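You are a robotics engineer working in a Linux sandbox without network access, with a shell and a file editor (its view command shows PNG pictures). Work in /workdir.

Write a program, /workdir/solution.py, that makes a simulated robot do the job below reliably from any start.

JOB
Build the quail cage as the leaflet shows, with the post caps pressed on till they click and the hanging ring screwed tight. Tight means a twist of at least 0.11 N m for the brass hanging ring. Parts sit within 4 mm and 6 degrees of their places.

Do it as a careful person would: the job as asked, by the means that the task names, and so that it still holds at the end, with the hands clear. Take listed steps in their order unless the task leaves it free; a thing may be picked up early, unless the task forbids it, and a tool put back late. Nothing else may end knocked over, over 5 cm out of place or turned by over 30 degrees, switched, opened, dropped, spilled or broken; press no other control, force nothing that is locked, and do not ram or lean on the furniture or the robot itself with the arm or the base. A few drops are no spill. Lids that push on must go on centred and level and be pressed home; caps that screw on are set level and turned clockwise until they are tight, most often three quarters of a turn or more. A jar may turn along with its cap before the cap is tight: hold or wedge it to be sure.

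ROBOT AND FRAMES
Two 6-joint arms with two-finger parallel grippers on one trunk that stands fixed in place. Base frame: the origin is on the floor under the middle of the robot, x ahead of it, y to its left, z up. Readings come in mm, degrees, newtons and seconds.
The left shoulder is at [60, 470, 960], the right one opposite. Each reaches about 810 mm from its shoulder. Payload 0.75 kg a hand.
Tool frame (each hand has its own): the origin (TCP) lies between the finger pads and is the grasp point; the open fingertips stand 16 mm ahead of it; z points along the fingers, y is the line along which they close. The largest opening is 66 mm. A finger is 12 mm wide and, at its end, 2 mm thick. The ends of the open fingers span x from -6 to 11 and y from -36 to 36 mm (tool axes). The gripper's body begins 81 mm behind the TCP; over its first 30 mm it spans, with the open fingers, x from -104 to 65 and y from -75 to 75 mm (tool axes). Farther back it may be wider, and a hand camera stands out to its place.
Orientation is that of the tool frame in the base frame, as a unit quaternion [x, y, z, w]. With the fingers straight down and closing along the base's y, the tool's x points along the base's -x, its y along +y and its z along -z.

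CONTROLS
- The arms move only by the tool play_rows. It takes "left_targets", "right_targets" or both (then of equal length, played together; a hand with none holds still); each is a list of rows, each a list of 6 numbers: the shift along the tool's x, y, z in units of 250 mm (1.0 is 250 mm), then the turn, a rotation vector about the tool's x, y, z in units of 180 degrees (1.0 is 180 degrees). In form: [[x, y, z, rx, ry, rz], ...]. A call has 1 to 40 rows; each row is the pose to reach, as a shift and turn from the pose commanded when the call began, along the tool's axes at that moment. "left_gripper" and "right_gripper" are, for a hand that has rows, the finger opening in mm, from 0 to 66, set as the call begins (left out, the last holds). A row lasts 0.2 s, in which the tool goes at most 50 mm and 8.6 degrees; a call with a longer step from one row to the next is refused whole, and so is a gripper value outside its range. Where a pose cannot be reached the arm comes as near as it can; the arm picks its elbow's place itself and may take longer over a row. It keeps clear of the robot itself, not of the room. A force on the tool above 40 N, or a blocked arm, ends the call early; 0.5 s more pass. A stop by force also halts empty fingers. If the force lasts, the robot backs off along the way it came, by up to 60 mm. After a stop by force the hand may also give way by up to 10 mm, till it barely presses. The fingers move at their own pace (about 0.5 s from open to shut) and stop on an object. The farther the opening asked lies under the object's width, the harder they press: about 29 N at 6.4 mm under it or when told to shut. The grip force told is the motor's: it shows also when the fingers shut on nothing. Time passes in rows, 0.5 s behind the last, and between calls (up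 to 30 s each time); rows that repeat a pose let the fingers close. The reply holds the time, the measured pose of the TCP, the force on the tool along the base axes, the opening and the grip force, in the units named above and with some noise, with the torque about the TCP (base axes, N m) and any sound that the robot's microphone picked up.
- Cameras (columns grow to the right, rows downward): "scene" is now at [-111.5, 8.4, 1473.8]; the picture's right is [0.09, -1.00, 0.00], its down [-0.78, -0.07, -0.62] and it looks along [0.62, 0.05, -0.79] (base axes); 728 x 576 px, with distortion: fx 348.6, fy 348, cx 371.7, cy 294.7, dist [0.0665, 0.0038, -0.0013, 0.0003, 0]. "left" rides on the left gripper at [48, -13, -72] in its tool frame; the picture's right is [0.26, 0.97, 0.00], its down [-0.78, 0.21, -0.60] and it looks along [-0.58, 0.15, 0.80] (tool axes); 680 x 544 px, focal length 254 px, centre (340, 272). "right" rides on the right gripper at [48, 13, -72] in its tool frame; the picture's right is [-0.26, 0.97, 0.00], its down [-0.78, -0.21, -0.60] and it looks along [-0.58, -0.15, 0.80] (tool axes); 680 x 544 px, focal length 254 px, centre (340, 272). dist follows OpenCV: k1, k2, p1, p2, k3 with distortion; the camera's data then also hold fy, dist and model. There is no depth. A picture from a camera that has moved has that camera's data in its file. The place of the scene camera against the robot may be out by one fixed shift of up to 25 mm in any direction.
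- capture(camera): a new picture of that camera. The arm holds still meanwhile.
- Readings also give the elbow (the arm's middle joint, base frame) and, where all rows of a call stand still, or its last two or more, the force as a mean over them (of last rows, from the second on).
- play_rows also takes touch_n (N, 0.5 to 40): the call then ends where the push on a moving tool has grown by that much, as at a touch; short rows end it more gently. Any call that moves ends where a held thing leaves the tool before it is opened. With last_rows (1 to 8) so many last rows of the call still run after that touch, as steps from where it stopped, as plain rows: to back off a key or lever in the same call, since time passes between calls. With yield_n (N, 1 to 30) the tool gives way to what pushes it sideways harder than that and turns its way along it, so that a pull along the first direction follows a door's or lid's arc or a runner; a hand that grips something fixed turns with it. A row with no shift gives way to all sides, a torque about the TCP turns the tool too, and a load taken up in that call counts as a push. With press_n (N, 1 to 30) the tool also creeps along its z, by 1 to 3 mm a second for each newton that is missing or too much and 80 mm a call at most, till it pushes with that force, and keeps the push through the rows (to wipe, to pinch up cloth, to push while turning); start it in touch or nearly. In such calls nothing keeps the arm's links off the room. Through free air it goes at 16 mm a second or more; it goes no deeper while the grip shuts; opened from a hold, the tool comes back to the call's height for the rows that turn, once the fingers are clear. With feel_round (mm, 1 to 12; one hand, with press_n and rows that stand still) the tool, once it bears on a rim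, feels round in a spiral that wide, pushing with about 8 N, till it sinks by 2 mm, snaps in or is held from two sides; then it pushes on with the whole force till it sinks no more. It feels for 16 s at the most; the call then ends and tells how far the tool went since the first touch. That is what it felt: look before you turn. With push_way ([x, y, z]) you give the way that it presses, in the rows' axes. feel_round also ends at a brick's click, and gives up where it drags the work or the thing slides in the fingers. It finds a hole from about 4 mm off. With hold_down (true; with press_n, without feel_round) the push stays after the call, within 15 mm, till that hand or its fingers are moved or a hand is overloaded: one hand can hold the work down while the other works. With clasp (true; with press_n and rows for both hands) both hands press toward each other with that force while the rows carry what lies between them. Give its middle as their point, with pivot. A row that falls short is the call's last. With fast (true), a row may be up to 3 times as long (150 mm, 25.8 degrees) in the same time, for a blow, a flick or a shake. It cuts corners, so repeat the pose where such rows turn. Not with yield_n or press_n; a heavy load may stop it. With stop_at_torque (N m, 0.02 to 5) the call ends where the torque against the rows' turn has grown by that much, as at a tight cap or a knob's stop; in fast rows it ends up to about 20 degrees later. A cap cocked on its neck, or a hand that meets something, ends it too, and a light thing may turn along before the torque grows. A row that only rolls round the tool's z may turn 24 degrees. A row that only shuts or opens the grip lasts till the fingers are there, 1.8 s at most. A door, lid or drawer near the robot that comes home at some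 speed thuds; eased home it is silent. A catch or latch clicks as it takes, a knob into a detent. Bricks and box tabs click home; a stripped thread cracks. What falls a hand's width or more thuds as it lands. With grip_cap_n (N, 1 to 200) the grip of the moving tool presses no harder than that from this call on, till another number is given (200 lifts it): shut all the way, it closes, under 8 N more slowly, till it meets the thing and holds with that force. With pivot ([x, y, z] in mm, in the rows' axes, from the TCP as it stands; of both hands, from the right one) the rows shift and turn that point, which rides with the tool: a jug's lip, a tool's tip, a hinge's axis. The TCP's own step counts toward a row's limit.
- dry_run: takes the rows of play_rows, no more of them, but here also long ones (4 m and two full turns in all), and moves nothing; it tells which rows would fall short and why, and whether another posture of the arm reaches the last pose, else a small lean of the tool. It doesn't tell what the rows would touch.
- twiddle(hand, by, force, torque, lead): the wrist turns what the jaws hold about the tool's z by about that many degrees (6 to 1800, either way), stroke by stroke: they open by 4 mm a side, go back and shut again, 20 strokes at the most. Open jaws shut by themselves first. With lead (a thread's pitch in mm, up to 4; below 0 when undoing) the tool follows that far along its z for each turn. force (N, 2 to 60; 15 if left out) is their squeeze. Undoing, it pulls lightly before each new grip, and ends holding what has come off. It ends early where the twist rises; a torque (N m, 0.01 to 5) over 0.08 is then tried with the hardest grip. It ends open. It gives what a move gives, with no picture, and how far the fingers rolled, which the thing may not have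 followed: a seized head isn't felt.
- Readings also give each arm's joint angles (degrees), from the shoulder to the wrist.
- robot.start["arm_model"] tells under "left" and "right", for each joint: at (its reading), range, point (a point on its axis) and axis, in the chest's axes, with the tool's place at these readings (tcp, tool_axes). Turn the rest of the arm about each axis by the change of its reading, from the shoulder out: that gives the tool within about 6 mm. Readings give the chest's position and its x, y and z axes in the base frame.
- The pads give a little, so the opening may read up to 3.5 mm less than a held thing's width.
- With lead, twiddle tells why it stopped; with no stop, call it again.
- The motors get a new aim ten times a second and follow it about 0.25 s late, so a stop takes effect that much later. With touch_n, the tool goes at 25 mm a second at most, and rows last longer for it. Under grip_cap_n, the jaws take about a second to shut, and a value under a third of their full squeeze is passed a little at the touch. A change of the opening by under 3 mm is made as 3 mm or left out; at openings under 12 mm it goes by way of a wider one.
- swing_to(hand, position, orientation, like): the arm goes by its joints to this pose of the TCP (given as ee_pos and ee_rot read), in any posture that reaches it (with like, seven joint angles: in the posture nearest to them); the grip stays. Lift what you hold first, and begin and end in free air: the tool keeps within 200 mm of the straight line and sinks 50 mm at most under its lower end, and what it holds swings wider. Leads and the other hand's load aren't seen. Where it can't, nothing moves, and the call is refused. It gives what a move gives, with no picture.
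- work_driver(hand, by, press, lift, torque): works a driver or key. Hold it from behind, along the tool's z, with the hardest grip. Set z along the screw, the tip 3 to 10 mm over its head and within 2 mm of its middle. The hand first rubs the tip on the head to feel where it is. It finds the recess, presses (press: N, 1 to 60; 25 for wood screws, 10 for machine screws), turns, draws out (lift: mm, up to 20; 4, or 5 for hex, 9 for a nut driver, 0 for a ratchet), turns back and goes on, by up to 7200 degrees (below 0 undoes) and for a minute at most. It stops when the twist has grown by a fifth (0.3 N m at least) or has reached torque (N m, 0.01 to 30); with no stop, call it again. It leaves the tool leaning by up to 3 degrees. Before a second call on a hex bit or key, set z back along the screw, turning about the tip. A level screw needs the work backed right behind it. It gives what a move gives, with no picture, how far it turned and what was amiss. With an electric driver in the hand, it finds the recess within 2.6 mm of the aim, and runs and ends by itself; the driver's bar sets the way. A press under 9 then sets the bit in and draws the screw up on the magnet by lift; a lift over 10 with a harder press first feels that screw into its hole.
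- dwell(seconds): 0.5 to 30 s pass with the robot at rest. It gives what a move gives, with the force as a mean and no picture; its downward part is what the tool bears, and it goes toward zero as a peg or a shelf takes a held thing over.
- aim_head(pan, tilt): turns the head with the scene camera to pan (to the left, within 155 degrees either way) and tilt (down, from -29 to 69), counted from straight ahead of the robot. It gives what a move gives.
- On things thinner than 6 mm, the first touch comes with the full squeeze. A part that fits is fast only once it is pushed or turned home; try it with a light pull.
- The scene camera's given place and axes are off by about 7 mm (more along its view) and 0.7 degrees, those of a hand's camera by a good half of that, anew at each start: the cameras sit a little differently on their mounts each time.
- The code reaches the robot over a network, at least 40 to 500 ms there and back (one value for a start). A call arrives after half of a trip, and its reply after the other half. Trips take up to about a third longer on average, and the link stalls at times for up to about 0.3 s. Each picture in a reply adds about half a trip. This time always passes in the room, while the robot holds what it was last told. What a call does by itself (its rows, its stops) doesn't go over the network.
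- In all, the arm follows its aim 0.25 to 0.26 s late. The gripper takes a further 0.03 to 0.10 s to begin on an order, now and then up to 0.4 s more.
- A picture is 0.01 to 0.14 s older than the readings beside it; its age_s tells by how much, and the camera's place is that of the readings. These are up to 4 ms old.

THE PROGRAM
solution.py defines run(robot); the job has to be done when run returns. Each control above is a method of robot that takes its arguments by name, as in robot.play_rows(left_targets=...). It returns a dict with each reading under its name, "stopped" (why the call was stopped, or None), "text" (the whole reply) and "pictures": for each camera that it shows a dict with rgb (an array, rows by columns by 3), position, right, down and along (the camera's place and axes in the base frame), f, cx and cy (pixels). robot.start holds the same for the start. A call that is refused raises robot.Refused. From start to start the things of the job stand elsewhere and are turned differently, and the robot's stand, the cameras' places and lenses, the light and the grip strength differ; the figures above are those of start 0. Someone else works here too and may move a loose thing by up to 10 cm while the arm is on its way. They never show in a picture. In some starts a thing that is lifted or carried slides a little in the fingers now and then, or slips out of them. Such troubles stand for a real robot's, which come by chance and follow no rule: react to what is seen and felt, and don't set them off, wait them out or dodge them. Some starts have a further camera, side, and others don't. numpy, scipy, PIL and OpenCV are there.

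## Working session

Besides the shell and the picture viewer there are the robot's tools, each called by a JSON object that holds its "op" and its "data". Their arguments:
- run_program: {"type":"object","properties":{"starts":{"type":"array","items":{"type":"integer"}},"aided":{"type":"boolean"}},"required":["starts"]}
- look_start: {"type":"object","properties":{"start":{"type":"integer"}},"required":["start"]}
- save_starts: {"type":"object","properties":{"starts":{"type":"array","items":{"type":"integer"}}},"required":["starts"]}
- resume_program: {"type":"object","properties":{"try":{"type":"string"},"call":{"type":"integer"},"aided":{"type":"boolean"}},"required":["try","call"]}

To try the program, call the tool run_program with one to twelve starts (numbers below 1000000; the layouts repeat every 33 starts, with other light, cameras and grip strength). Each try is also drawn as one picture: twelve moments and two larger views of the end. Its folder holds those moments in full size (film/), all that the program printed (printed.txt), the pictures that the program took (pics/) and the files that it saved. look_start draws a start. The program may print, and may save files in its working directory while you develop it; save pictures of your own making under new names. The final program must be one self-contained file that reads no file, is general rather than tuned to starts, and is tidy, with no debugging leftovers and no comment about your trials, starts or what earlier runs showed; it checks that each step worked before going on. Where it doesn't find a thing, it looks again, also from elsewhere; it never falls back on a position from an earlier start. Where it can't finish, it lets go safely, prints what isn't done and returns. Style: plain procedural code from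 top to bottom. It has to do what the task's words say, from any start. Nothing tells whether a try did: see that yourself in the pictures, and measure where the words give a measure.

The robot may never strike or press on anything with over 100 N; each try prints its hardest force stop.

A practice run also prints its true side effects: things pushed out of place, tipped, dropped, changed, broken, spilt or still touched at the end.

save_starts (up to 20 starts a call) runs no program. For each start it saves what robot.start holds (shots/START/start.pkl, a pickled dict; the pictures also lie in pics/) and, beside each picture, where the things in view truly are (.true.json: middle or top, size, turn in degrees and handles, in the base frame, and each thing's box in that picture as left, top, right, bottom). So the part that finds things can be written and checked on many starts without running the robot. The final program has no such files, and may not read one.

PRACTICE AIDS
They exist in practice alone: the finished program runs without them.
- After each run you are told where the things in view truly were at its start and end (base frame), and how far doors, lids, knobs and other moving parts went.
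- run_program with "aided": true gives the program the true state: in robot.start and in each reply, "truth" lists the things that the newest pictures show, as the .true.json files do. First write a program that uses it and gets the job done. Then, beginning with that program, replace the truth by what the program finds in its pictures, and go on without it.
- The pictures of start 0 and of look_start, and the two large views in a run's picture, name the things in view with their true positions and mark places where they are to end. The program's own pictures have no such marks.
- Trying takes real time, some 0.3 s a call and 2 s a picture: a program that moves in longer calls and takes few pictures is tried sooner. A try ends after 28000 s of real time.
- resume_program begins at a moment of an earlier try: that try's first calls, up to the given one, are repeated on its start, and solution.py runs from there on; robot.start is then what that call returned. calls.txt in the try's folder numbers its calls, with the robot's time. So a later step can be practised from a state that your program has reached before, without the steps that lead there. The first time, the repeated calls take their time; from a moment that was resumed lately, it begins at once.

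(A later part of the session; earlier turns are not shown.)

```bash
cd /workdir && cat src/h_job.py src/z_run.py
```

```text
# ---------------------------------------------------------------- making room

def new_job(name, seats, entry, base="floor", mates=(), keys=((0, 0, 0),), hover=None, drops=(0,),
            play=(0.5, 0.5, 1, 0.5, 0.5, 1), suits=bool, push=5, fasten=None):
    """A part and where it is to go. seats() gives the poses that will do; entry is the height over the seat at
    which it meets its mates, with its points keys; it is carried in at the height hover and may be let go at the
    heights drops; play is how much it may then lie off its seat on the body base. suits(grasp) sifts the grasps,
    push is how far the arm may be driven beyond a part that sticks, and fasten(hand, job, seat) fixes it once it
    has been lowered."""
    return SimpleNamespace(name=name, seats=seats, entry=entry, base=base, mates=list(mates), keys=np.array(keys, float),
                           hover=hover or entry + 18, drops=drops, play=play, suits=suits, push=push, fasten=fasten,
                           grasps=None)


def spun(M, yaws):
    return [M @ flat(0, 0, 0, yaw) for yaw in yaws]


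def building_place():
    """Where both arms reach round the cage: between the racks, at the front edge of the table. The gate goes in
    with the left arm, so on the right half of the table the cage is turned with its front towards that arm."""
    racks, yaw = where("racks"), yaw_of(where("floor"))
    y = np.clip(90.0, racks[1, 3] - 35, racks[1, 3] + 60)
    yaws = [yaw + wrap(square - yaw) for square in ((180, 270) if y < 70 else (0, 90, 180, 270))]
    return flat(racks[0, 3] + 338, y, TABLE + FLOOR, min(yaws, key=lambda square: abs(square - yaw)))


def floor_way():
    """Poses of the floor from where it lies to the building place. It is turned in the middle of the lane."""
    floor, racks = where("floor"), where("racks")
    stops, twist = [floor, W.site], abs(wrap(yaw_of(W.site) - yaw_of(floor)))
    if twist > 8:
        square = yaw_of(floor) - wrap(yaw_of(floor) - yaw_of(W.site), 90)
        ahead = [(480, square), (385, square)] if abs(wrap(square - yaw_of(W.site))) > 1 else [(450, square)]
        ahead = [(x, yaw) for x, yaw in ahead if floor[0, 3] > racks[0, 3] + x + 20]
        if not ahead or abs(wrap(square - yaw_of(W.site))) > 1:
            ahead.append((385, yaw_of(W.site)))
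        stops[1:1] = [flat(racks[0, 3] + x, racks[1, 3] + 14, TABLE + FLOOR, yaw) for x, yaw in ahead]
    way = [floor]
    for a, b in zip(stops, stops[1:]):
        count = int(norm((b - a)[:3, 3]) / 22 + abs(wrap(yaw_of(b) - yaw_of(a))) / 7) + 1
        way += [between(a, b, k / count) for k in range(1, count + 1)]
    return way


def off_the_floor(point, poses):
    """Least distance of a point from the floor at these poses."""
    return min(norm(np.maximum(np.abs(carry(inv(M), point)[:2]) - 105, 0)) for M in poses)


def free_spots(name, near, wanted):
    """Wanted places on the table with room for a hand, the nearest to the point near first."""
    world, chosen = solids(without=name), []
    spots = carry(where("racks"), [(x, y, 0) for x in range(280, 600, 20) for y in range(-560, 590, 20)])
    spots[:, 2] = TABLE
    needed = np.array([(x, y, 16, 15) for x, y, _ in 34 * spokes(10)]
                      + [(0, 0, 21, 20), (0, 0, 56, 55), (0, 0, 110, 70), (0, 0, 170, 85)])
    for place in sorted(filter(wanted, spots), key=lambda place: norm(place - near)):
        if all(norm(place - other) > 45 for other in chosen) and gaps(world, needed + [*place, 0]).min() > 0:
            chosen.append(place)
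    return chosen


def distance_from(hand, point):
    return norm((point - SHOULDER[hand])[:2])


def own_side(hand, point, least=90):
    """Whether a point lies beside the cage on the side of this hand."""
    return SENSE[hand] * (W.site[1, 3] - point[1]) > 105 + least and distance_from(hand, point) < 620


def by_the_head(grasp):
    return grasp.pose[2, 2] < -0.5


def handy(name, hand, poses, suits):
    """The first of these poses of a part at which the hand can take it up well, in a grasp that suits."""
    world, job, costs = solids(without=name), SimpleNamespace(name=name, suits=suits), []
    for M in poses[:180]:
        grasps = [grasp for _, _, side, grasp, _ in ways_to_take(job, M) if side == hand]
        costs.append(min((awkwardness(hand, M @ grasp.taken, 35, hand_balls(hand, grasp.wide), world)
                          for grasp in grasps[:8:2]), default=np.inf))
        if len(costs) >= 60 and np.isfinite(costs).sum() > 15:
            break
    return [M for M, cost in zip(poses, costs) if cost < min(costs) + 0.45]


def from_above(grasp):
    return grasp.pose[2, 2] < -0.99


def lay_job(name, hand, near, wanted, suits):
    """Puts a small part on a free spot, so that the hand can take it again in a grasp that suits."""
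    rest = pose()
    if name not in WELLS and suits is not from_above:
        rests = spun(LYING[kind(name)], (0, 180) if name == "ring" else ROUND)
        rest = max(rests, key=lambda M: M[2, :2] @ where(name)[2, :2])
    seats = [flat(*place, yaw) @ rest for place in free_spots(name, near, wanted) for yaw in range(0, 360, 30)]
    return new_job(name, cache(lambda: seats[:60] if name in WELLS else handy(name, hand, seats, suits)), 0.0, base=None,
                   hover=35, play=(2, 2, 0.2, 0.2, 0.2, 5))


def side_job(name, hand, suits=by_the_head):
    """Lays a small part on the hand's side, out of the way of the floor."""
    way, least = floor_way(), 240 if name in WELLS else 380
    return lay_job(name, hand, where(name)[:3, 3] * [0.5, 1, 1] + [150, 0, 0], suits=suits, wanted=lambda place: (
        own_side(hand, place, 45 if name in WELLS else 90) and least < distance_from(hand, place) < 570
        and off_the_floor(place, way) > 50))


def middle_job(name, hand):
    """Lays a small part where the hand can take it over from the other one."""
    return lay_job(name, hand, np.array([300, 0, TABLE]), lambda place: distance_from(hand, place) < 650, bool)


def rescue_job(name):
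    """Brings a cap or the ring out of a far or narrow place."""
    hand = nearer_hand(name)
    job = lay_job(name, hand, where(name)[:3, 3], lambda place: distance_from(hand, place) < 540, bool)
    job.grasps = lambda: pinches(name, hand)
    return job


def nearer_hand(name):
    return min(HANDS, key=lambda hand: distance_from(hand, where(name)[:3, 3]))


def in_the_way(name):
    point = middle_ball(name, where(name))[0, :3]
    return (off_the_floor(point, floor_way()[1:]) < min(off_the_floor(point, [where("floor")]) - 3, breadth(name) / 2 + 14)
            or off_the_floor(point, [W.site]) < (50 if name in WELLS else 75))


def clear_away(name, hand=None):
    """Takes a small part out of the floor's way, or to the side of a given hand. One that no hand can get at
    is left for later."""
    hunt([name], W.hints)
    if holder(name) or in_the_way(name) or hand and not own_side(hand, where(name)[:3, 3], 50):
        hands = [hand] if hand else sorted(HANDS, key=lambda side: side != nearer_hand(name))

        def stages():
            jobs = [side_job(name, side) for side in hands]
            seats = [seat for job in jobs for seat in job.seats()]
            jobs[0].seats = lambda: seats
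            rescue = [rescue_job(name)] if name not in WELLS and in_the_way(name) else []
            return [jobs[0], middle_job(name, hands[0])] + rescue

        if holder(name) or any(map(plan, stages())):
            deliver(name, stages)


def pinch_floor(way):
    """The hand and grasp on the wood between two wells that take the floor farthest along its way."""
    world, options, wells = solids(without="floor"), [], np.array(list(WELLS.values()))
    for a, b in zip(wells, np.roll(wells, 1, axis=0)):
        across, width = unit((b - a) * [1, 1, 0]), norm((b - a)[:2]) - a[2] - b[2]
        point, yaw = a * [1, 1, 0] + across * (a[2] + width / 2) - 9 * UP, np.degrees(np.arctan2(*across[1::-1]))
        for grasp in grasps_at([point], (yaw - 90, yaw + 90), range(0, 50, 8), 0, width, 16):
            for hand in HANDS:
                costs, on_tool = [], hand_balls(hand, grasp.wide)
                for M in way:
                    cost = awkwardness(hand, M @ grasp.pose, 10, on_tool, world)
                    if cost == np.inf:
                        break
                    costs.append(cost)
                if len(costs) > 1:
                    options.append((grasp.cost + max(costs) - 4 * len(costs) / len(way), hand, grasp))
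    if not options:
        raise Trouble("no grasp moves the floor")
    return min(options, key=lambda option: option[0])[1:]


def floor_is_placed():
    return norm((where("floor") - W.site)[:2, 3]) < 7 and abs(wrap(yaw_of(where("floor")) - yaw_of(W.site))) < 4


def pull_floor(hand, grasp):
    """Draws the pinched floor along its way in short legs, as long as the pinch and the reach allow."""
    world, on_tool = solids(without="floor"), hand_balls(hand, grasp.wide)
    for _ in range(12):
        hold = inv(where("floor")) @ where(hand)
        slip = yaw_of(hold @ inv(grasp.pose))
        if floor_is_placed() or abs(slip) > 12:
            return
        hold = pose([*hold[:2, 3], grasp.pose[2, 3] - 1.5], turn([0, 0, slip]) @ grasp.pose[:3, :3])
        tools = [M @ hold for M in floor_way()[1:4]]
        costs = [awkwardness(hand, tool, 10, on_tool, world) for tool in tools] + [np.inf]
        tools = tools[:costs.index(np.inf)]
        if not tools:
            return
        drive(hand, [backward(hand, tool) for tool in tools], 0.25, free=False)
        moved = where(hand) @ inv(hold)
        put("floor", None, flat(*moved[:2, 3], TABLE + FLOOR, yaw_of(moved)), [2, 2, 0.2, 0, 0, 3])
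        if not spot("floor", [hand], NUDGE * [1, 1, 0, 0, 0, 1.5]):
            return


def draw_floor():
    """Pinches the wood between two wells and draws the floor to the building place."""
    for _ in range(12):
        hunt(["floor"], W.hints)
        if floor_is_placed():
            return
        hand, grasp = pinch_floor(floor_way())
        make_way(hand, [M @ grasp.pose for M in floor_way()])
        travel(hand, reach(hand, where("floor") @ grasp.pose @ pose([0, 0, -BACK])), grasp.wide)
        if spot("floor", [hand], NUDGE):
            settle(hand, where("floor") @ grasp.pose @ pose([0, 0, -16]), TIPS, 1.5, 3)
            slide(hand, where("floor") @ grasp.pose, 0.2)
            set_fingers(hand, 0)
            if abs(W.arm[hand].opening - grasp.width) < 7:
                pull_floor(hand, grasp)
            set_fingers(hand, grasp.ajar)
            slide(hand, where(hand) @ pose([0, 0, -BACK]))
        if not spot("floor", [hand], 2 * NUDGE):
            lose("floor")
    raise Trouble("the floor does not come to the building place")


# ---------------------------------------------------------------- the steps of the leaflet

CATCH = 3.5  # a cap that is not yet pressed rests this high over the roof
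STROKE_END = 160.0
TIGHT = 0.17  # N m, with a margin over the twist that the ring needs


def cup_job(name):
    x, y, _ = WELLS[name]
    return new_job(name, lambda: spun(where("floor") @ pose([x, y, -WELL_DEPTH]), ROUND), WELL_DEPTH,
                   mates=["floor"], hover=WELL_DEPTH + 36)


def post_job(name, corner):
    return new_job(name, lambda: spun(where("floor") @ pose(CORNER * QUARTERS[corner]), range(0, 360, 90)), TENON,
                   mates=["floor"], keys=[(0, 0, -TENON)], hover=TENON + 32, play=(0.3, 0.3, 1, 1, 1, 1.5), push=14)


def panel_job(name, corners, rest=0.0):
    posts = [W.post_at[corner] for corner in corners]

    def seats():
        a, b = (carry(where(post), [0, 0, POST_TOP]) for post in posts)
        yaw = np.degrees(np.arctan2(*(b - a)[1::-1]))
        return spun(flat(*(a + b)[:2] / 2, where("floor")[2, 3] + rest, yaw), (0, 180))

    return new_job(name, seats, POST_TOP - rest, mates=posts, keys=[(-78, 0, 0), (78, 0, 0)],
                   hover=PEG_TOP - rest + 15, drops=range(0, 70, 8), play=(0.7, 0.7, 2, 0.7, 0.3, 0.5), push=8)


def roof_job():
    posts = [W.post_at[corner] for corner in range(4)]

    def seats():
        floor = where("floor")
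        pegs = carry(inv(floor), [carry(where(post), [0, 0, PEG_TOP]) for post in posts])
        twist = np.degrees(np.mean([cross(corner, peg)[2] for corner, peg in zip(QUARTERS, pegs)]) / (2 * CORNER))
        return spun(floor @ flat(*pegs.mean(0)[:2], POST_TOP, twist), range(0, 360, 90))

    return new_job("roof", seats, PEG_TOP - POST_TOP, mates=posts, keys=CORNER * np.array(QUARTERS),
                   play=(0.7, 0.7, 1, 0.3, 0.3, 0.4))


def place(job):
    deliver(job.name, lambda: [job])
    W.placed.append(job.name)


def corner_point(corner):
    return carry(where("floor"), CORNER * QUARTERS[corner])


def place_post():
    """Puts the nearest post into the free socket that is hardest to reach."""
    name = next(post for post in POSTS if post not in W.placed)
    free = [corner for corner in range(4) if corner not in W.post_at]
    corner = max(free, key=lambda k: distance_from("right", corner_point(k)))
    place(post_job(name, corner))
    W.post_at[corner] = name


SIDES = {"left": (1, 2), "back": (0, 1), "right": (3, 0), "front": (2, 3)}


def place_wall(side):
    """Slides a wall in. The wall that is farthest off in its rack is kept for the side that suits it best."""
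    walls = [name for name in PANELS[2:] if name not in W.placed]
    if len(walls) > 1 and not any(map(holder, walls)):
        sides = list(SIDES)[list(SIDES).index(side):3]
        plans = [plan(panel_job(walls[-1], SIDES[other])) for other in sides]
        if np.argmin([choice.cost if choice else np.inf for choice in plans]) == 0:
            walls.reverse()
    place(panel_job(max(walls, key=lambda wall: holder(wall) is not None), SIDES[side]))


def cap_job(name, corner):
    """Sets a cap on its peg, as far as it goes without force."""
    post, rest = W.post_at[corner], POST_TOP + ROOF_PLATE + CATCH
    return new_job(name, lambda: spun(pose(carry(where(post), [0, 0, rest])), ROUND), PEG_TOP - rest, base=post,
                   mates=[post], hover=PEG_TOP - rest + 21, play=(0.5, 0.5, 1.5, 1, 1, 1), suits=by_the_head)


def presser(name):
    """The hand and grasp that best set the nearly shut fingertips on the cone of a cap."""
    world, options = solids(without=name), []
    for grasp in W.grasps["presser"]:
        tool = pose(where(name)[:3, 3]) @ grasp.pose
        for hand in HANDS:
            q = reach(hand, lifted(tool, 25))
            if q is not None:
                options.append((3 * grasp.cost + strain(q) + np.abs(q - angles(hand)).sum() / 600, hand, grasp, tool))
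    for _, hand, grasp, tool in sorted(options, key=lambda option: option[0])[:60]:
        if awkwardness(hand, tool, 25, hand_balls(hand, grasp.width), world) < 1.5:
            return hand, grasp
    raise Trouble(f"no hand gets over the {name}")


def press_cap(job):
    """Presses on a cap, harder and harder, until it clicks. From above it mirrors the wood, so the hand aims by the
    cage."""
    name = job.name
    hand, grasp = presser(name)
    tool = pose(where(name)[:3, 3]) @ grasp.pose
    make_way(hand, [tool, lifted(tool, 25)])
    travel(hand, reach(hand, lifted(tool, 25)), grasp.width)
    spot("roof", [OTHER[hand], hand], NUDGE / 4)
    tool = pose(where(name)[:3, 3]) @ grasp.pose
    settle(hand, lifted(tool, 8), TIPS, 0.8, 4)
    slide(hand, tool, 0.2, free=False)
    for force in range(6, 61, 6):
        if W.clicks or not press(hand, tool, force) or W.reply[hand + "_force"][2] > 36:
            break
    press(hand, tool, 0)
    slide(hand, lifted(tool, 25), 0.2, grasp.ajar, free=False)
    anchor(hand)
    shaken(1)
    if not W.clicks and not inspect(hand, job, [0.3, 0.3, 2, 0.5, 0.5, 0]):
        lose(name)


def cap_costs(corner):
    """For each hand, how awkward it is to put a cap on at this corner."""
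    job, world = cap_job(CAPS[0], corner), solids()
    grasps = grasps_at([(0, 0, 12)], [0], [48], 48, 20.5, 11)
    return {hand: min(9, *(drop_for(hand, grasp, job, seat, world)[0] for grasp in grasps for seat in job.seats()))
            for hand in HANDS}


def place_cap():
    """Puts the handiest cap on the bare peg that most needs one of the hands."""
    costs = {corner: cap_costs(corner) for corner in range(4) if corner not in W.capped}
    corner = max(costs, key=lambda k: abs(costs[k]["left"] - costs[k]["right"]))
    caps = [cap for cap in CAPS if cap not in W.placed]
    hunt(caps, W.hints)

    def trouble(cap):
        if holder(cap) or W.bodies[cap].parent == W.post_at[corner]:
            return -1
        choice = plan(cap_job(cap, corner))
        return choice.cost if choice else 10 + min(
            costs[corner][hand] + distance_from(hand, where(cap)[:3, 3]) / 100 for hand in HANDS)

    name = min(caps, key=trouble)
    hand = min(HANDS, key=lambda side: costs[corner][side] + distance_from(side, where(name)[:3, 3]) / 100)
    for _ in range(3):
        if not W.clicks:
            deliver(name, lambda: [cap_job(name, corner), side_job(name, hand), middle_job(name, hand),
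                                   rescue_job(name)])
        if not W.clicks:
            press_cap(cap_job(name, corner))
    if not W.clicks:
        print(f"Not done: the {name} was pressed on, but no click was heard")
    W.placed.append(name)
    W.capped.append(corner)
    W.clicks = 0


def roll_to(hand, angle, step, **options):
    """Rolls the tool about its own axis alone; angle is the wrist's, counted clockwise from above."""
    aim = W.arm[hand].aim
    last = np.r_[aim[:5], SENSE[hand] * angle]
    count = int(abs(last[5] - aim[5]) / step) + 1
    return play(hand, [aim + (last - aim) * k / count for k in range(1, count + 1)] + [last], at_once=40, **options)


def wrist_angle(hand):
    return SENSE[hand] * W.arm[hand].q[5]


def twist_stops(hand):
    """Turns the held ring up to the end of the stroke. True if it resists there twice within a small turn."""
    stops = []
    while len(stops) < 6 and not roll_to(hand, STROKE_END, 5 if not stops else 4, stop_at_torque=TIGHT):
        if "torque" not in W.reply["stopped"]:
            raise Trouble("the hand is overloaded at the ring")
        if stops and wrist_angle(hand) - stops[-1] < 15:
            return True
        stops.append(wrist_angle(hand))
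    return False


def screw_on(hand, job, seat):
    """Turns a ring that has found its stud clockwise, half a turn a stroke, until it is tight."""
    arm, rest = W.arm[hand], height_over("ring", seat)
    if rest > job.entry - 3:
        return False
    make_way(hand, spun(where(hand), range(0, 360, 45)))
    slide(hand, tool_for(hand, lifted(seat, max(rest, 2) - 3)), 0.2, free=False)
    for _ in range(14):
        if twist_stops(hand):
            W.fastened.append("ring")
            return True
        set_fingers(hand, 52)
        roll_to(hand, STROKE_END - 180, 8)
        set_fingers(hand, 0)
        check_grip(hand)
    return False


def ring_job(hand):
    """Where the arm cannot stand straight over the stud, the ring is set on leaning as little as it can."""
    def stud(lean):
        top = carry(where("roof"), KNOB_TOP * UP)
        return pose(top, turn(lean * unit(cross(UP, SHOULDER[hand] - top))))

    entry = STUD_TOP - KNOB_TOP
    upside_down = pose([0, 0, 19], pointing(0, 0))
    lean = next((lean for lean in np.arange(0, 6, 0.5)
                 if reach(hand, lifted(stud(lean), entry + 15) @ upside_down) is not None), 6)
    return new_job("ring", lambda: spun(stud(lean), ROUND), entry, base="roof", mates=["roof"], hover=entry + 12,
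                   play=(0.5, 0.5, 2, 1, 1, 5), push=4, fasten=screw_on, suits=from_above)


def place_ring():
    """Stands the ring on the table, takes it from above and screws it on."""
    hand = nearer_hand("roof")
    deliver("ring", lambda: [ring_job(hand), side_job("ring", hand, from_above), side_job("ring", hand),
                             middle_job("ring", hand), rescue_job("ring")])
    W.placed.append("ring")


# ---------------------------------------------------------------- the whole job

def begin(robot):
    start = robot.start
    W.robot, W.x, W.P, W.bodies, W.arm = robot, np.zeros(0), np.zeros((0, 0)), {}, {}
    W.placed, W.fastened, W.capped, W.post_at, W.rank, W.clicks = [], [], [], {}, 0, 0
    W.pics, W.shares, W.hints, W.rests = [], {}, [], {}
    W.shapes, W.grasps, W.dice = make_shapes(), make_grasps(), np.random.default_rng(0)
    W.gain = {camera: np.ones(3) for camera in HANDS + ("scene",)}
    put("trunk", None, np.eye(4), np.zeros(6))
    put("scene eye", None, camera_pose(start["pictures"]["scene"]), [14, 14, 14, 0.7, 0.7, 0.7])
    for hand in HANDS:
        q = joints_read(hand, start)
        mount = inv(forward(hand, q, False)) @ camera_pose(start["pictures"][hand])
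        W.arm[hand] = SimpleNamespace(
            q=q, aim=q, way=np.zeros(6, int), lag=LAG.copy(), local_lag=0 * LAG, anchored=False, held=None, grasp=None,
            home=None, opening=start[hand + "_opening"], mount=mount, lens=lens_of(hand, start["pictures"][hand]),
            offset=new_block(JOINT_OFFSET), play=new_block(JOINT_PLAY))
        put(hand + " base", None, pose(SHOULDER[hand]), [4.5, 4.5, 4, 0.35, 0.35, 0])
        put(hand + " eye", hand, mount, [4.5, 4.5, 5.5, 0.35, 0.35, 0.35])
    for hand in HANDS:
        fit(develop(hand, start["pictures"][hand]), hand)
        W.arm[hand].lens.hidden = finger_mask(W.arm[hand].lens)


def survey():
    """Finds all parts, and with them the errors of the arms."""
    for hand in HANDS:
        anchor(hand)
        rise = line(hand, where(hand), lifted(where(hand), 1040 - where(hand)[2, 3]))
        if rise and where(hand)[2, 3] < 1020:
            drive(hand, rise)
        park(hand)
    pic = develop("scene", capture("scene"))
    if not find_racks(pic):
        raise Trouble("the racks are not found")
    for name in ("roof", "floor"):
        discover(pic, [name])
    hunt(PARTS, [place for name in ("cap", "dish", "blue") for place in blobs(pic, name)], first=HANDS * 3)
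    W.site = building_place()


def make_room():
    """Clears the floor's way. Each arm gets a cap, and the ring goes to the arm that can stand over the roof."""
    hands = {"ring": min(HANDS, key=lambda hand: distance_from(hand, W.site[:3, 3]))}
    for hand in HANDS:
        hands[min((cap for cap in CAPS if cap not in hands), key=lambda cap: distance_from(hand, where(cap)[:3, 3]))] = hand
    for name in sorted(SMALL, key=lambda name: (name in hands, name not in WELLS)):
        attempt(clear_away, name, hands.get(name))


def recover():
    """Frees the hands after a step that did not work."""
    for hand in HANDS:
        arm = W.arm[hand]
        if arm.held and arm.opening < 2:
            name, arm.held = arm.held, None
            W.hints, W.bodies[name].present = [where(name)[:3, 3]], False
            W.bodies[name].parent = None
        if not arm.held and arm.opening < 60:
            set_fingers(hand, min(arm.opening + 14, 66))
        if room(hand, angles(hand), tool_balls(hand), solids(without=hand)) < 12:
            slide(hand, lifted(where(hand), 25) if arm.held else where(hand) @ pose([0, 0, -30]), free=False)
        if not arm.anchored:
            anchor(hand)


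def attempt(step, *arguments):
    """Does a step, with up to three more tries."""
    for _ in range(3):
        try:
            return step(*arguments)
        except Trouble as trouble:
            print("Trying again:", trouble)
            recover()
    return step(*arguments)


def build():
    """The steps of the leaflet, in its order."""
    for name in WELLS:
        if name not in W.placed:
            attempt(place, cup_job(name))
    for _ in range(4 - len(W.post_at)):
        attempt(place_post)
    for side in list(SIDES)[sum(name in W.placed for name in PANELS):3]:
        attempt(place_wall, side)
    for job in (panel_job("gate", SIDES["front"]), panel_job("door", SIDES["front"], PANEL_HEIGHT["gate"]), roof_job()):
        if job.name not in W.placed:
            attempt(place, job)
    W.clicks = 0
    for _ in range(4 - len(W.capped)):
        attempt(place_cap)
    attempt(place_ring)


def put_back(hand):
    """Sets what a hand still holds down where it was taken from, unless it is already on its way into the cage."""
    arm = W.arm[hand]
    parent, local = arm.home
    if arm.held and gaps(solids(without=hand), middle_ball(arm.held, where(arm.held)))[0] > 0:
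        bring(new_job(arm.held, lambda: [where(parent) @ local], 25 if parent else 0, base=parent, hover=45), None)


def withdraw(hand):
    """Lets go of all that a hand holds, and takes it clear of the cage."""
    if W.arm[hand].held:
        with suppress(Trouble):
            recover()
            put_back(hand)
    for _ in range(3):
        with suppress(Trouble):
            if W.arm[hand].held:
                set_fingers(hand, min(W.arm[hand].opening + 13, 66))
                W.bodies[W.arm[hand].held].present, W.arm[hand].held = False, None
            recover()
            return park(hand)
    print(f"Not done: the {hand} hand could not be taken clear")


def run(robot):
    begin(robot)
    try:
        attempt(survey)
        make_room()
        attempt(draw_floor)
        W.placed.append("floor")
        build()
    except Trouble as trouble:
        print(f"Stopped, as {trouble}. Not done:", ", ".join(name for name in PARTS if name not in W.placed))
    for hand in sorted(HANDS, key=lambda side: not W.arm[side].held):
        withdraw(hand)
```

```bash
cd /workdir && cat src/d_move.py
```

```text
# ---------------------------------------------------------------- driving the joints

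LAG = np.array([[0.15, 0.5, 0.72, 0.15, 0.3, 0.1], [-0.15, -0.1, -0.25, -0.15, -0.2, -0.1]])  # going down, going up
LAG_LOAD = np.array([[0, 0.3, 0, 1.0, 1.2, 0], [0, 0.07, 0, 1.0, 1.2, 0]])  # more degrees for each N m
STILL = np.array([0.025, 0.04, 0.04, 0.1, 0.1, 0.15])  # smaller turns of a joint are not tried
GIVE = np.array([0.13, 0.13, 0.13, 0.7, 0.6, 1.5])  # degrees that a joint gives way for each N m from outside
EVERY = np.arange(6)


class Trouble(Exception):
    """A step did not work."""


def joints_read(hand, reply):
    """The joint angles of a reply, sharpened by the finer reading of the tool's place."""
    q = np.delete(np.array(reply[hand + "_joint angles"], float), 2)
    tool, points, axes = links(hand, q, False)
    J = speeds(twists(points, axes), tool[:3, 3])
    return q + J.T @ np.linalg.solve(J @ J.T + 4 * np.eye(3), reply[hand + "_ee_pos"] - tool[:3, 3])


def order(control, **arguments):
    """Calls a control of the robot and takes in the readings."""
    try:
        W.reply = getattr(W.robot, control)(**arguments)
    except W.robot.Refused as refusal:
        raise Trouble(f"{control} was refused: {refusal}") from refusal
    W.clicks += "snap" in W.reply["text"] or "click" in W.reply["text"]
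    for hand in HANDS:
        note_joints(hand, joints_read(hand, W.reply))
        W.arm[hand].opening = W.reply[hand + "_opening"]
    return W.reply


def reach(hand, M):
    """Joint angles for a tool pose, or None if there are none within the limits."""
    q = backward(hand, M)
    return q if q is not None and (q > JOINT_LOW).all() and (q < JOINT_HIGH).all() else None


def lag(hand, q, way):
    """By how much the joints come to rest beside their aim when they last went this way (0 down, 1 up)."""
    arm = W.arm[hand]
    return (arm.lag + arm.local_lag * fading(q, arm.q) + LAG_LOAD * weight_on(hand, q))[way, EVERY]


def fading(q, before):
    return np.exp(-np.abs(q - before).sum() / 40)


def effort(hand, path):
    """For each leg of a joint path, the share of a row's longest step that it takes."""
    tools = np.array([forward(hand, q, False) for q in path])
    shift = norm(np.diff(tools[:, :3, 3], axis=0), axis=1)
    swing = np.degrees(norm(np.diff(tools[:, :3, :3], axis=0), axis=(1, 2)) / 2 ** 0.5)
    return np.max([shift / 48, swing / 8.3, np.abs(np.diff(path, axis=0)).max(1) / 12], axis=0)


def play(hand, aims, opening=None, at_once=20, **options):
    """Plays joint aims as rows. Returns False if the robot stopped before their end."""
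    arm, tools = W.arm[hand], []
    for last, aim, share in zip([arm.aim, *aims], aims, effort(hand, [arm.aim, *aims])):
        count = int(share) + 1
        tools += [last + (aim - last) * k / count for k in range(1, count + 1)]
    if opening is not None:
        options[hand + "_gripper"] = float(opening)
    for start in range(0, len(tools), at_once):
        steps = [inv(forward(hand, arm.aim, False)) @ forward(hand, q, False) for q in tools[start:start + at_once]]
        rows = [[*map(float, M[:3, 3] / 250), *map(float, turn_of(M[:3, :3]) / 180)] for M in steps]
        reply = order("play_rows", **{hand + "_targets": rows}, **options)
        arm.aim = tools[start + len(steps) - 1]
        if reply["stopped"]:
            arm.aim, arm.anchored = arm.q.copy(), False
            return False
    return True


def drive(hand, path, pace=0.85, opening=None, free=True):
    """Follows a path of true joint angles, aiming ahead by the lag. In free air the lag is learnt."""
    arm, path = W.arm[hand], np.array([angles(hand), *path])
    along = np.r_[0, np.cumsum(effort(hand, path) + 1e-9)]
    count = int(along[-1] / pace + min(2.0, 4 * along[-1])) + 1
    tempo = np.minimum(np.minimum(np.arange(1, count + 1), np.arange(count, 0, -1)), 3)
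    marks = along[-1] * np.cumsum(tempo) / tempo.sum()
    before, last, aim, way, aims = arm.q, arm.q, arm.aim, arm.way, []
    for q in np.array([np.interp(marks, along, column) for column in path.T]).T:
        wanted = q - joint_error(hand)
        moving = np.abs(wanted - last) > STILL
        way, last = np.where(moving, wanted > last, way), np.where(moving, wanted, last)
        aim = np.where(moving, wanted - lag(hand, wanted, way), aim)
        aims.append(aim)
    arm.way = way
    if not play(hand, aims + [aim], opening):
        raise Trouble(f"the {hand} arm was stopped: {W.reply['stopped']}")
    if norm((where(hand) - forward(hand, path[-1]))[:3, 3]) > 25:
        raise Trouble(f"the {hand} arm is held up")
    arm.local_lag *= fading(arm.q, before)
    expected, reached = forward(hand, arm.aim + lag(hand, arm.q, way), False), forward(hand, arm.q, False)
    if free and norm(turn_of(reached[:3, :3] @ expected[:3, :3].T)) > 2:
        arm.anchored = False
    if free and arm.anchored:
        surprise = np.where(last != before, np.clip(arm.q - arm.aim - lag(hand, arm.q, way), -0.5, 0.5), 0)
        arm.lag[way, EVERY] += 0.15 * surprise
        arm.local_lag[way, EVERY] += 0.5 * surprise
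        arm.lag, arm.local_lag = np.clip(arm.lag, LAG - 0.8, LAG + 0.8), np.clip(arm.local_lag, -0.7, 0.7)


def anchor(hand):
    """Makes the robot's aim known again; rows count from it."""
    arm = W.arm[hand]
    tool = forward(hand, arm.q, False)
    angle = np.radians(turn_of(tool[:3, :3]))
    quaternion = [*(np.sin(norm(angle) / 2) * unit(angle)), np.cos(norm(angle) / 2)]
    arm.aim, arm.anchored = arm.q.copy(), True
    order("swing_to", hand=hand, position=tool[:3, 3].tolist(), orientation=list(map(float, quaternion)),
          like=np.insert(arm.q, 2, 0).tolist())


def set_fingers(hand, opening):
    if not play(hand, [W.arm[hand].aim] * 2, opening):
        raise Trouble(f"the {hand} fingers were stopped: {W.reply['stopped']}")


def press(hand, tool, force):
    """Aims so that the fingertips, at the present height over this pose, press straight down with about this force."""
    q = backward(hand, lifted(tool, (where(hand) - tool)[2, 3]))
    q = angles(hand) if q is None else q
    M, points, axes = links(hand, q)
    lever = np.degrees(speeds(twists(points, axes), carry(M, TIPS[0]))[2]) / 1000
    arm = W.arm[hand]
    arm.way = np.where(np.abs(lever) > 0.05, lever < 0, arm.way).astype(int)
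    start, aim = arm.aim, q - joint_error(hand) - lag(hand, q, arm.way) - GIVE * lever * force
    return play(hand, [start + (aim - start) * share for share in (0.25, 0.5, 0.75, 1, 1)])


def line(hand, start, end):
    """Joint angles along a straight way of the tool, or None if it leaves the arm's reach."""
    count = int(norm((end - start)[:3, 3]) / 12 + norm(turn_of(end[:3, :3] @ start[:3, :3].T)) / 5) + 1
    path = [backward(hand, between(start, end, k / count)) for k in range(1, count + 1)]
    if any(q is None or (q < JOINT_LOW - 6).any() or (q > JOINT_HIGH + 4).any() for q in path):
        return None
    return path


def slide(hand, end, pace=0.3, opening=None, free=True):
    path = line(hand, where(hand), end)
    if path is None:
        raise Trouble(f"the {hand} arm does not reach far enough")
    drive(hand, path, pace, opening, free)


def settle(hand, end, points, tolerance, tries=5):
    """Moves the tool to a pose until the points that it carries (tool frame) are level with their places."""
    for _ in range(tries):
        miss = carry(where(hand), points) - carry(end, points)
        if norm(miss * [1, 1, 0.4], axis=1).max() < tolerance:
            return
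        slide(hand, end)


# ---------------------------------------------------------------- keeping clear

def gaps(world, balls):
    """Gap between each ball and the nearest solid or the table."""
    offset = balls[:, None, :3] - world.middle
    ball, k = np.nonzero(norm(offset, axis=2) < norm(world.half, axis=1) + balls[:, 3:] + 25)
    local = np.einsum("ni,nij->nj", offset[ball, k], world.axes[k])
    beyond, round_ = np.abs(local) - world.half[k], world.round[k]
    beyond[round_, 0], beyond[round_, 1] = norm(local[round_, :2], axis=1) - world.half[k[round_], 0], -1e3
    least = balls[:, 2] - TABLE
    np.minimum.at(least, ball, norm(np.maximum(beyond, 0), axis=1) + np.minimum(beyond.max(1), 0))
    return least - balls[:, 3]


def ball_gap(some, others):
    return (norm(some[:, None, :3] - others[:, :3], axis=2) - some[:, 3:] - others[:, 3]).min()


def tool_balls(hand, opening=None, loaded=True):
    """Balls round the hand and what it holds, in the tool's frame."""
    arm = W.arm[hand]
    balls = hand_balls(hand, arm.opening if opening is None else opening)
    if arm.held and loaded:
        points = W.shapes[kind(arm.held)].hull
        points = points[np.unique(np.round(points / 18), axis=0, return_index=True)[1]]
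        balls = np.vstack([balls, np.c_[carry(inv(where(hand)) @ where(arm.held), points), np.full(len(points), 3)]])
    return balls


def room(hand, q, on_tool, world, other=None):
    """The arm's least gap to the things and to the other arm's balls. Big balls need more room than small ones."""
    balls = arm_balls(hand, q, on_tool)
    balls[:, 3] *= 1.12
    gap = min(gaps(world, balls).min(), 25.0)
    return gap if other is None else min(gap, ball_gap(balls, other) - 12)


def other_balls(hand):
    other = OTHER[hand]
    return arm_balls(other, angles(other), tool_balls(other))


def strain(q):
    """Grows as the joints near their limits."""
    return np.square(np.maximum(1 - np.minimum(q - JOINT_LOW, JOINT_HIGH - q) / [20, 20, 30, 60, 30, 45], 0)).sum()


def sweep(hand, corners, upright):
    """A dense joint path through these postures. The tool's axis upright (tool frame) keeps pointing up."""
    path = []
    for a, b in zip(corners, corners[1:]):
        count = int((np.abs(b - a) / [2, 2, 2, 5, 5, 7]).max()) + 1
        for k in range(1, count + 1):
            q = a + (b - a) * k / count
            if upright is not None and k < count:
                tool = forward(hand, q)
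                lean = cross(tool[:3, :3] @ upright, UP)
                R = turn(np.degrees(np.arcsin(min(norm(lean), 1))) * unit(lean)) @ tool[:3, :3]
                q = reach(hand, pose(tool[:3, 3] + WRIST * (R[:, 2] - tool[:3, 2]), R))
                if q is None or np.abs(q - (path or [a])[-1]).max() > 25:
                    return None
            path.append(q)
    return path


def detours(hand, q, upright):
    """Postures near q, from which the hand has more room: raised and drawn towards the shoulder."""
    tool = forward(hand, q)
    inward = unit((SHOULDER[hand] - tool[:3, 3]) * [1, 1, 0])
    found = [reach(hand, pose(up * UP + back * inward) @ tool) for up, back in (
        (50, 0), (50, 40), (110, 0), (110, 50), (130, 25), (180, 40), (180, 110), (260, 130), (20, 100))]
    if upright is None:
        found += [q - [0, rise, 0, 0, 0, 0] for rise in (10, 22, 35) if q[1] - rise > JOINT_LOW[1]]
    return [p for p in found if p is not None]


def route(hand, goal, opening=None, margin=15, steady=WELLS.keys() | {"roof", *POSTS, *PANELS}):
    """A joint path to the goal that keeps the margin from everything, or None. The steady parts stay upright."""
    arm, start = W.arm[hand], angles(hand)
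    world, other = solids(without=hand), other_balls(hand)
    on_tool = tool_balls(hand, max(arm.opening, opening or 0))
    upright = None
    if arm.held in steady and where(arm.held)[2, 2] > 0.9:
        upright = where(arm.held)[:3, 2] @ where(hand)[:3, :3]
    ends = [(forward(hand, q)[:3, 3], min(room(hand, q, on_tool, world, other), 16) - 1) for q in (start, goal)]
    if ends[1][1] < -6:
        return None
    legs = {}

    def clear(a, b):
        key = a.tobytes() + b.tobytes()
        if key not in legs:
            path = sweep(hand, [a, b], upright)
            for k in W.dice.permutation(len(path or ())):
                place = forward(hand, path[k])[:3, 3]
                needed = min([margin] + [gap + 0.15 * norm(place - end) for end, gap in ends])
                if room(hand, path[k], on_tool, world, other) < needed:
                    path = None
                    break
            legs[key] = path
        return legs[key]

    ways = [[a, b] for a in [start] + detours(hand, start, upright) for b in [goal] + detours(hand, goal, upright)]
    ways.sort(key=lambda way: effort(hand, [start, *way, goal]).sum())
    for way in ways + [[a, (a + b) / 2 + W.dice.normal(size=6) * [20, 15, 15, 25, 20, 25] - [0, 15, 0, 0, 0, 0], b]
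                       for a, b in ways]:
        corners = [start, *way, goal]
        if all((q > JOINT_LOW - 6).all() and (q < JOINT_HIGH + 4).all() for q in way) and all(
                clear(a, b) for a, b in zip(corners, corners[1:])):
            return [q for a, b in zip(corners, corners[1:]) for q in clear(a, b)]
    return None


def park(hand):
    """Takes an empty hand out of the way, high up on its own side."""
    goal = reach(hand, pose([330, -SENSE[hand] * 470, 1080], pointing(0, 15)))
    path = route(hand, goal) or route(hand, goal, margin=6)
    if path is None:
        raise Trouble(f"the {hand} arm finds no way back")
    drive(hand, path)


def make_way(hand, tools):
    """Sends the other arm off if it stands near these tool poses."""
    postures = [q for q in (backward(hand, tool) for tool in tools) if q is not None]
    balls = np.vstack([arm_balls(hand, q, tool_balls(hand, 66)) for q in postures])
    if ball_gap(balls, other_balls(hand)) < 22:
        park(OTHER[hand])


def travel(hand, goal, opening=None):
    """Takes the arm to a posture along a clear way, sending the other arm off if it must."""
    path = route(hand, goal, opening) or route(hand, goal, opening, 10)
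    if path is None and not W.arm[OTHER[hand]].held:
        park(OTHER[hand])
        path = (route(hand, goal, opening) or route(hand, goal, opening, 10) or route(hand, goal, opening, 10, WELLS)
                or route(hand, goal, opening, 5) or route(hand, goal, opening, 5, WELLS))
    if path is None:
        raise Trouble(f"the {hand} arm finds no clear way")
    drive(hand, path, 0.55 if W.arm[hand].held else 0.85, opening)
    if not W.arm[hand].anchored:
        anchor(hand)
```

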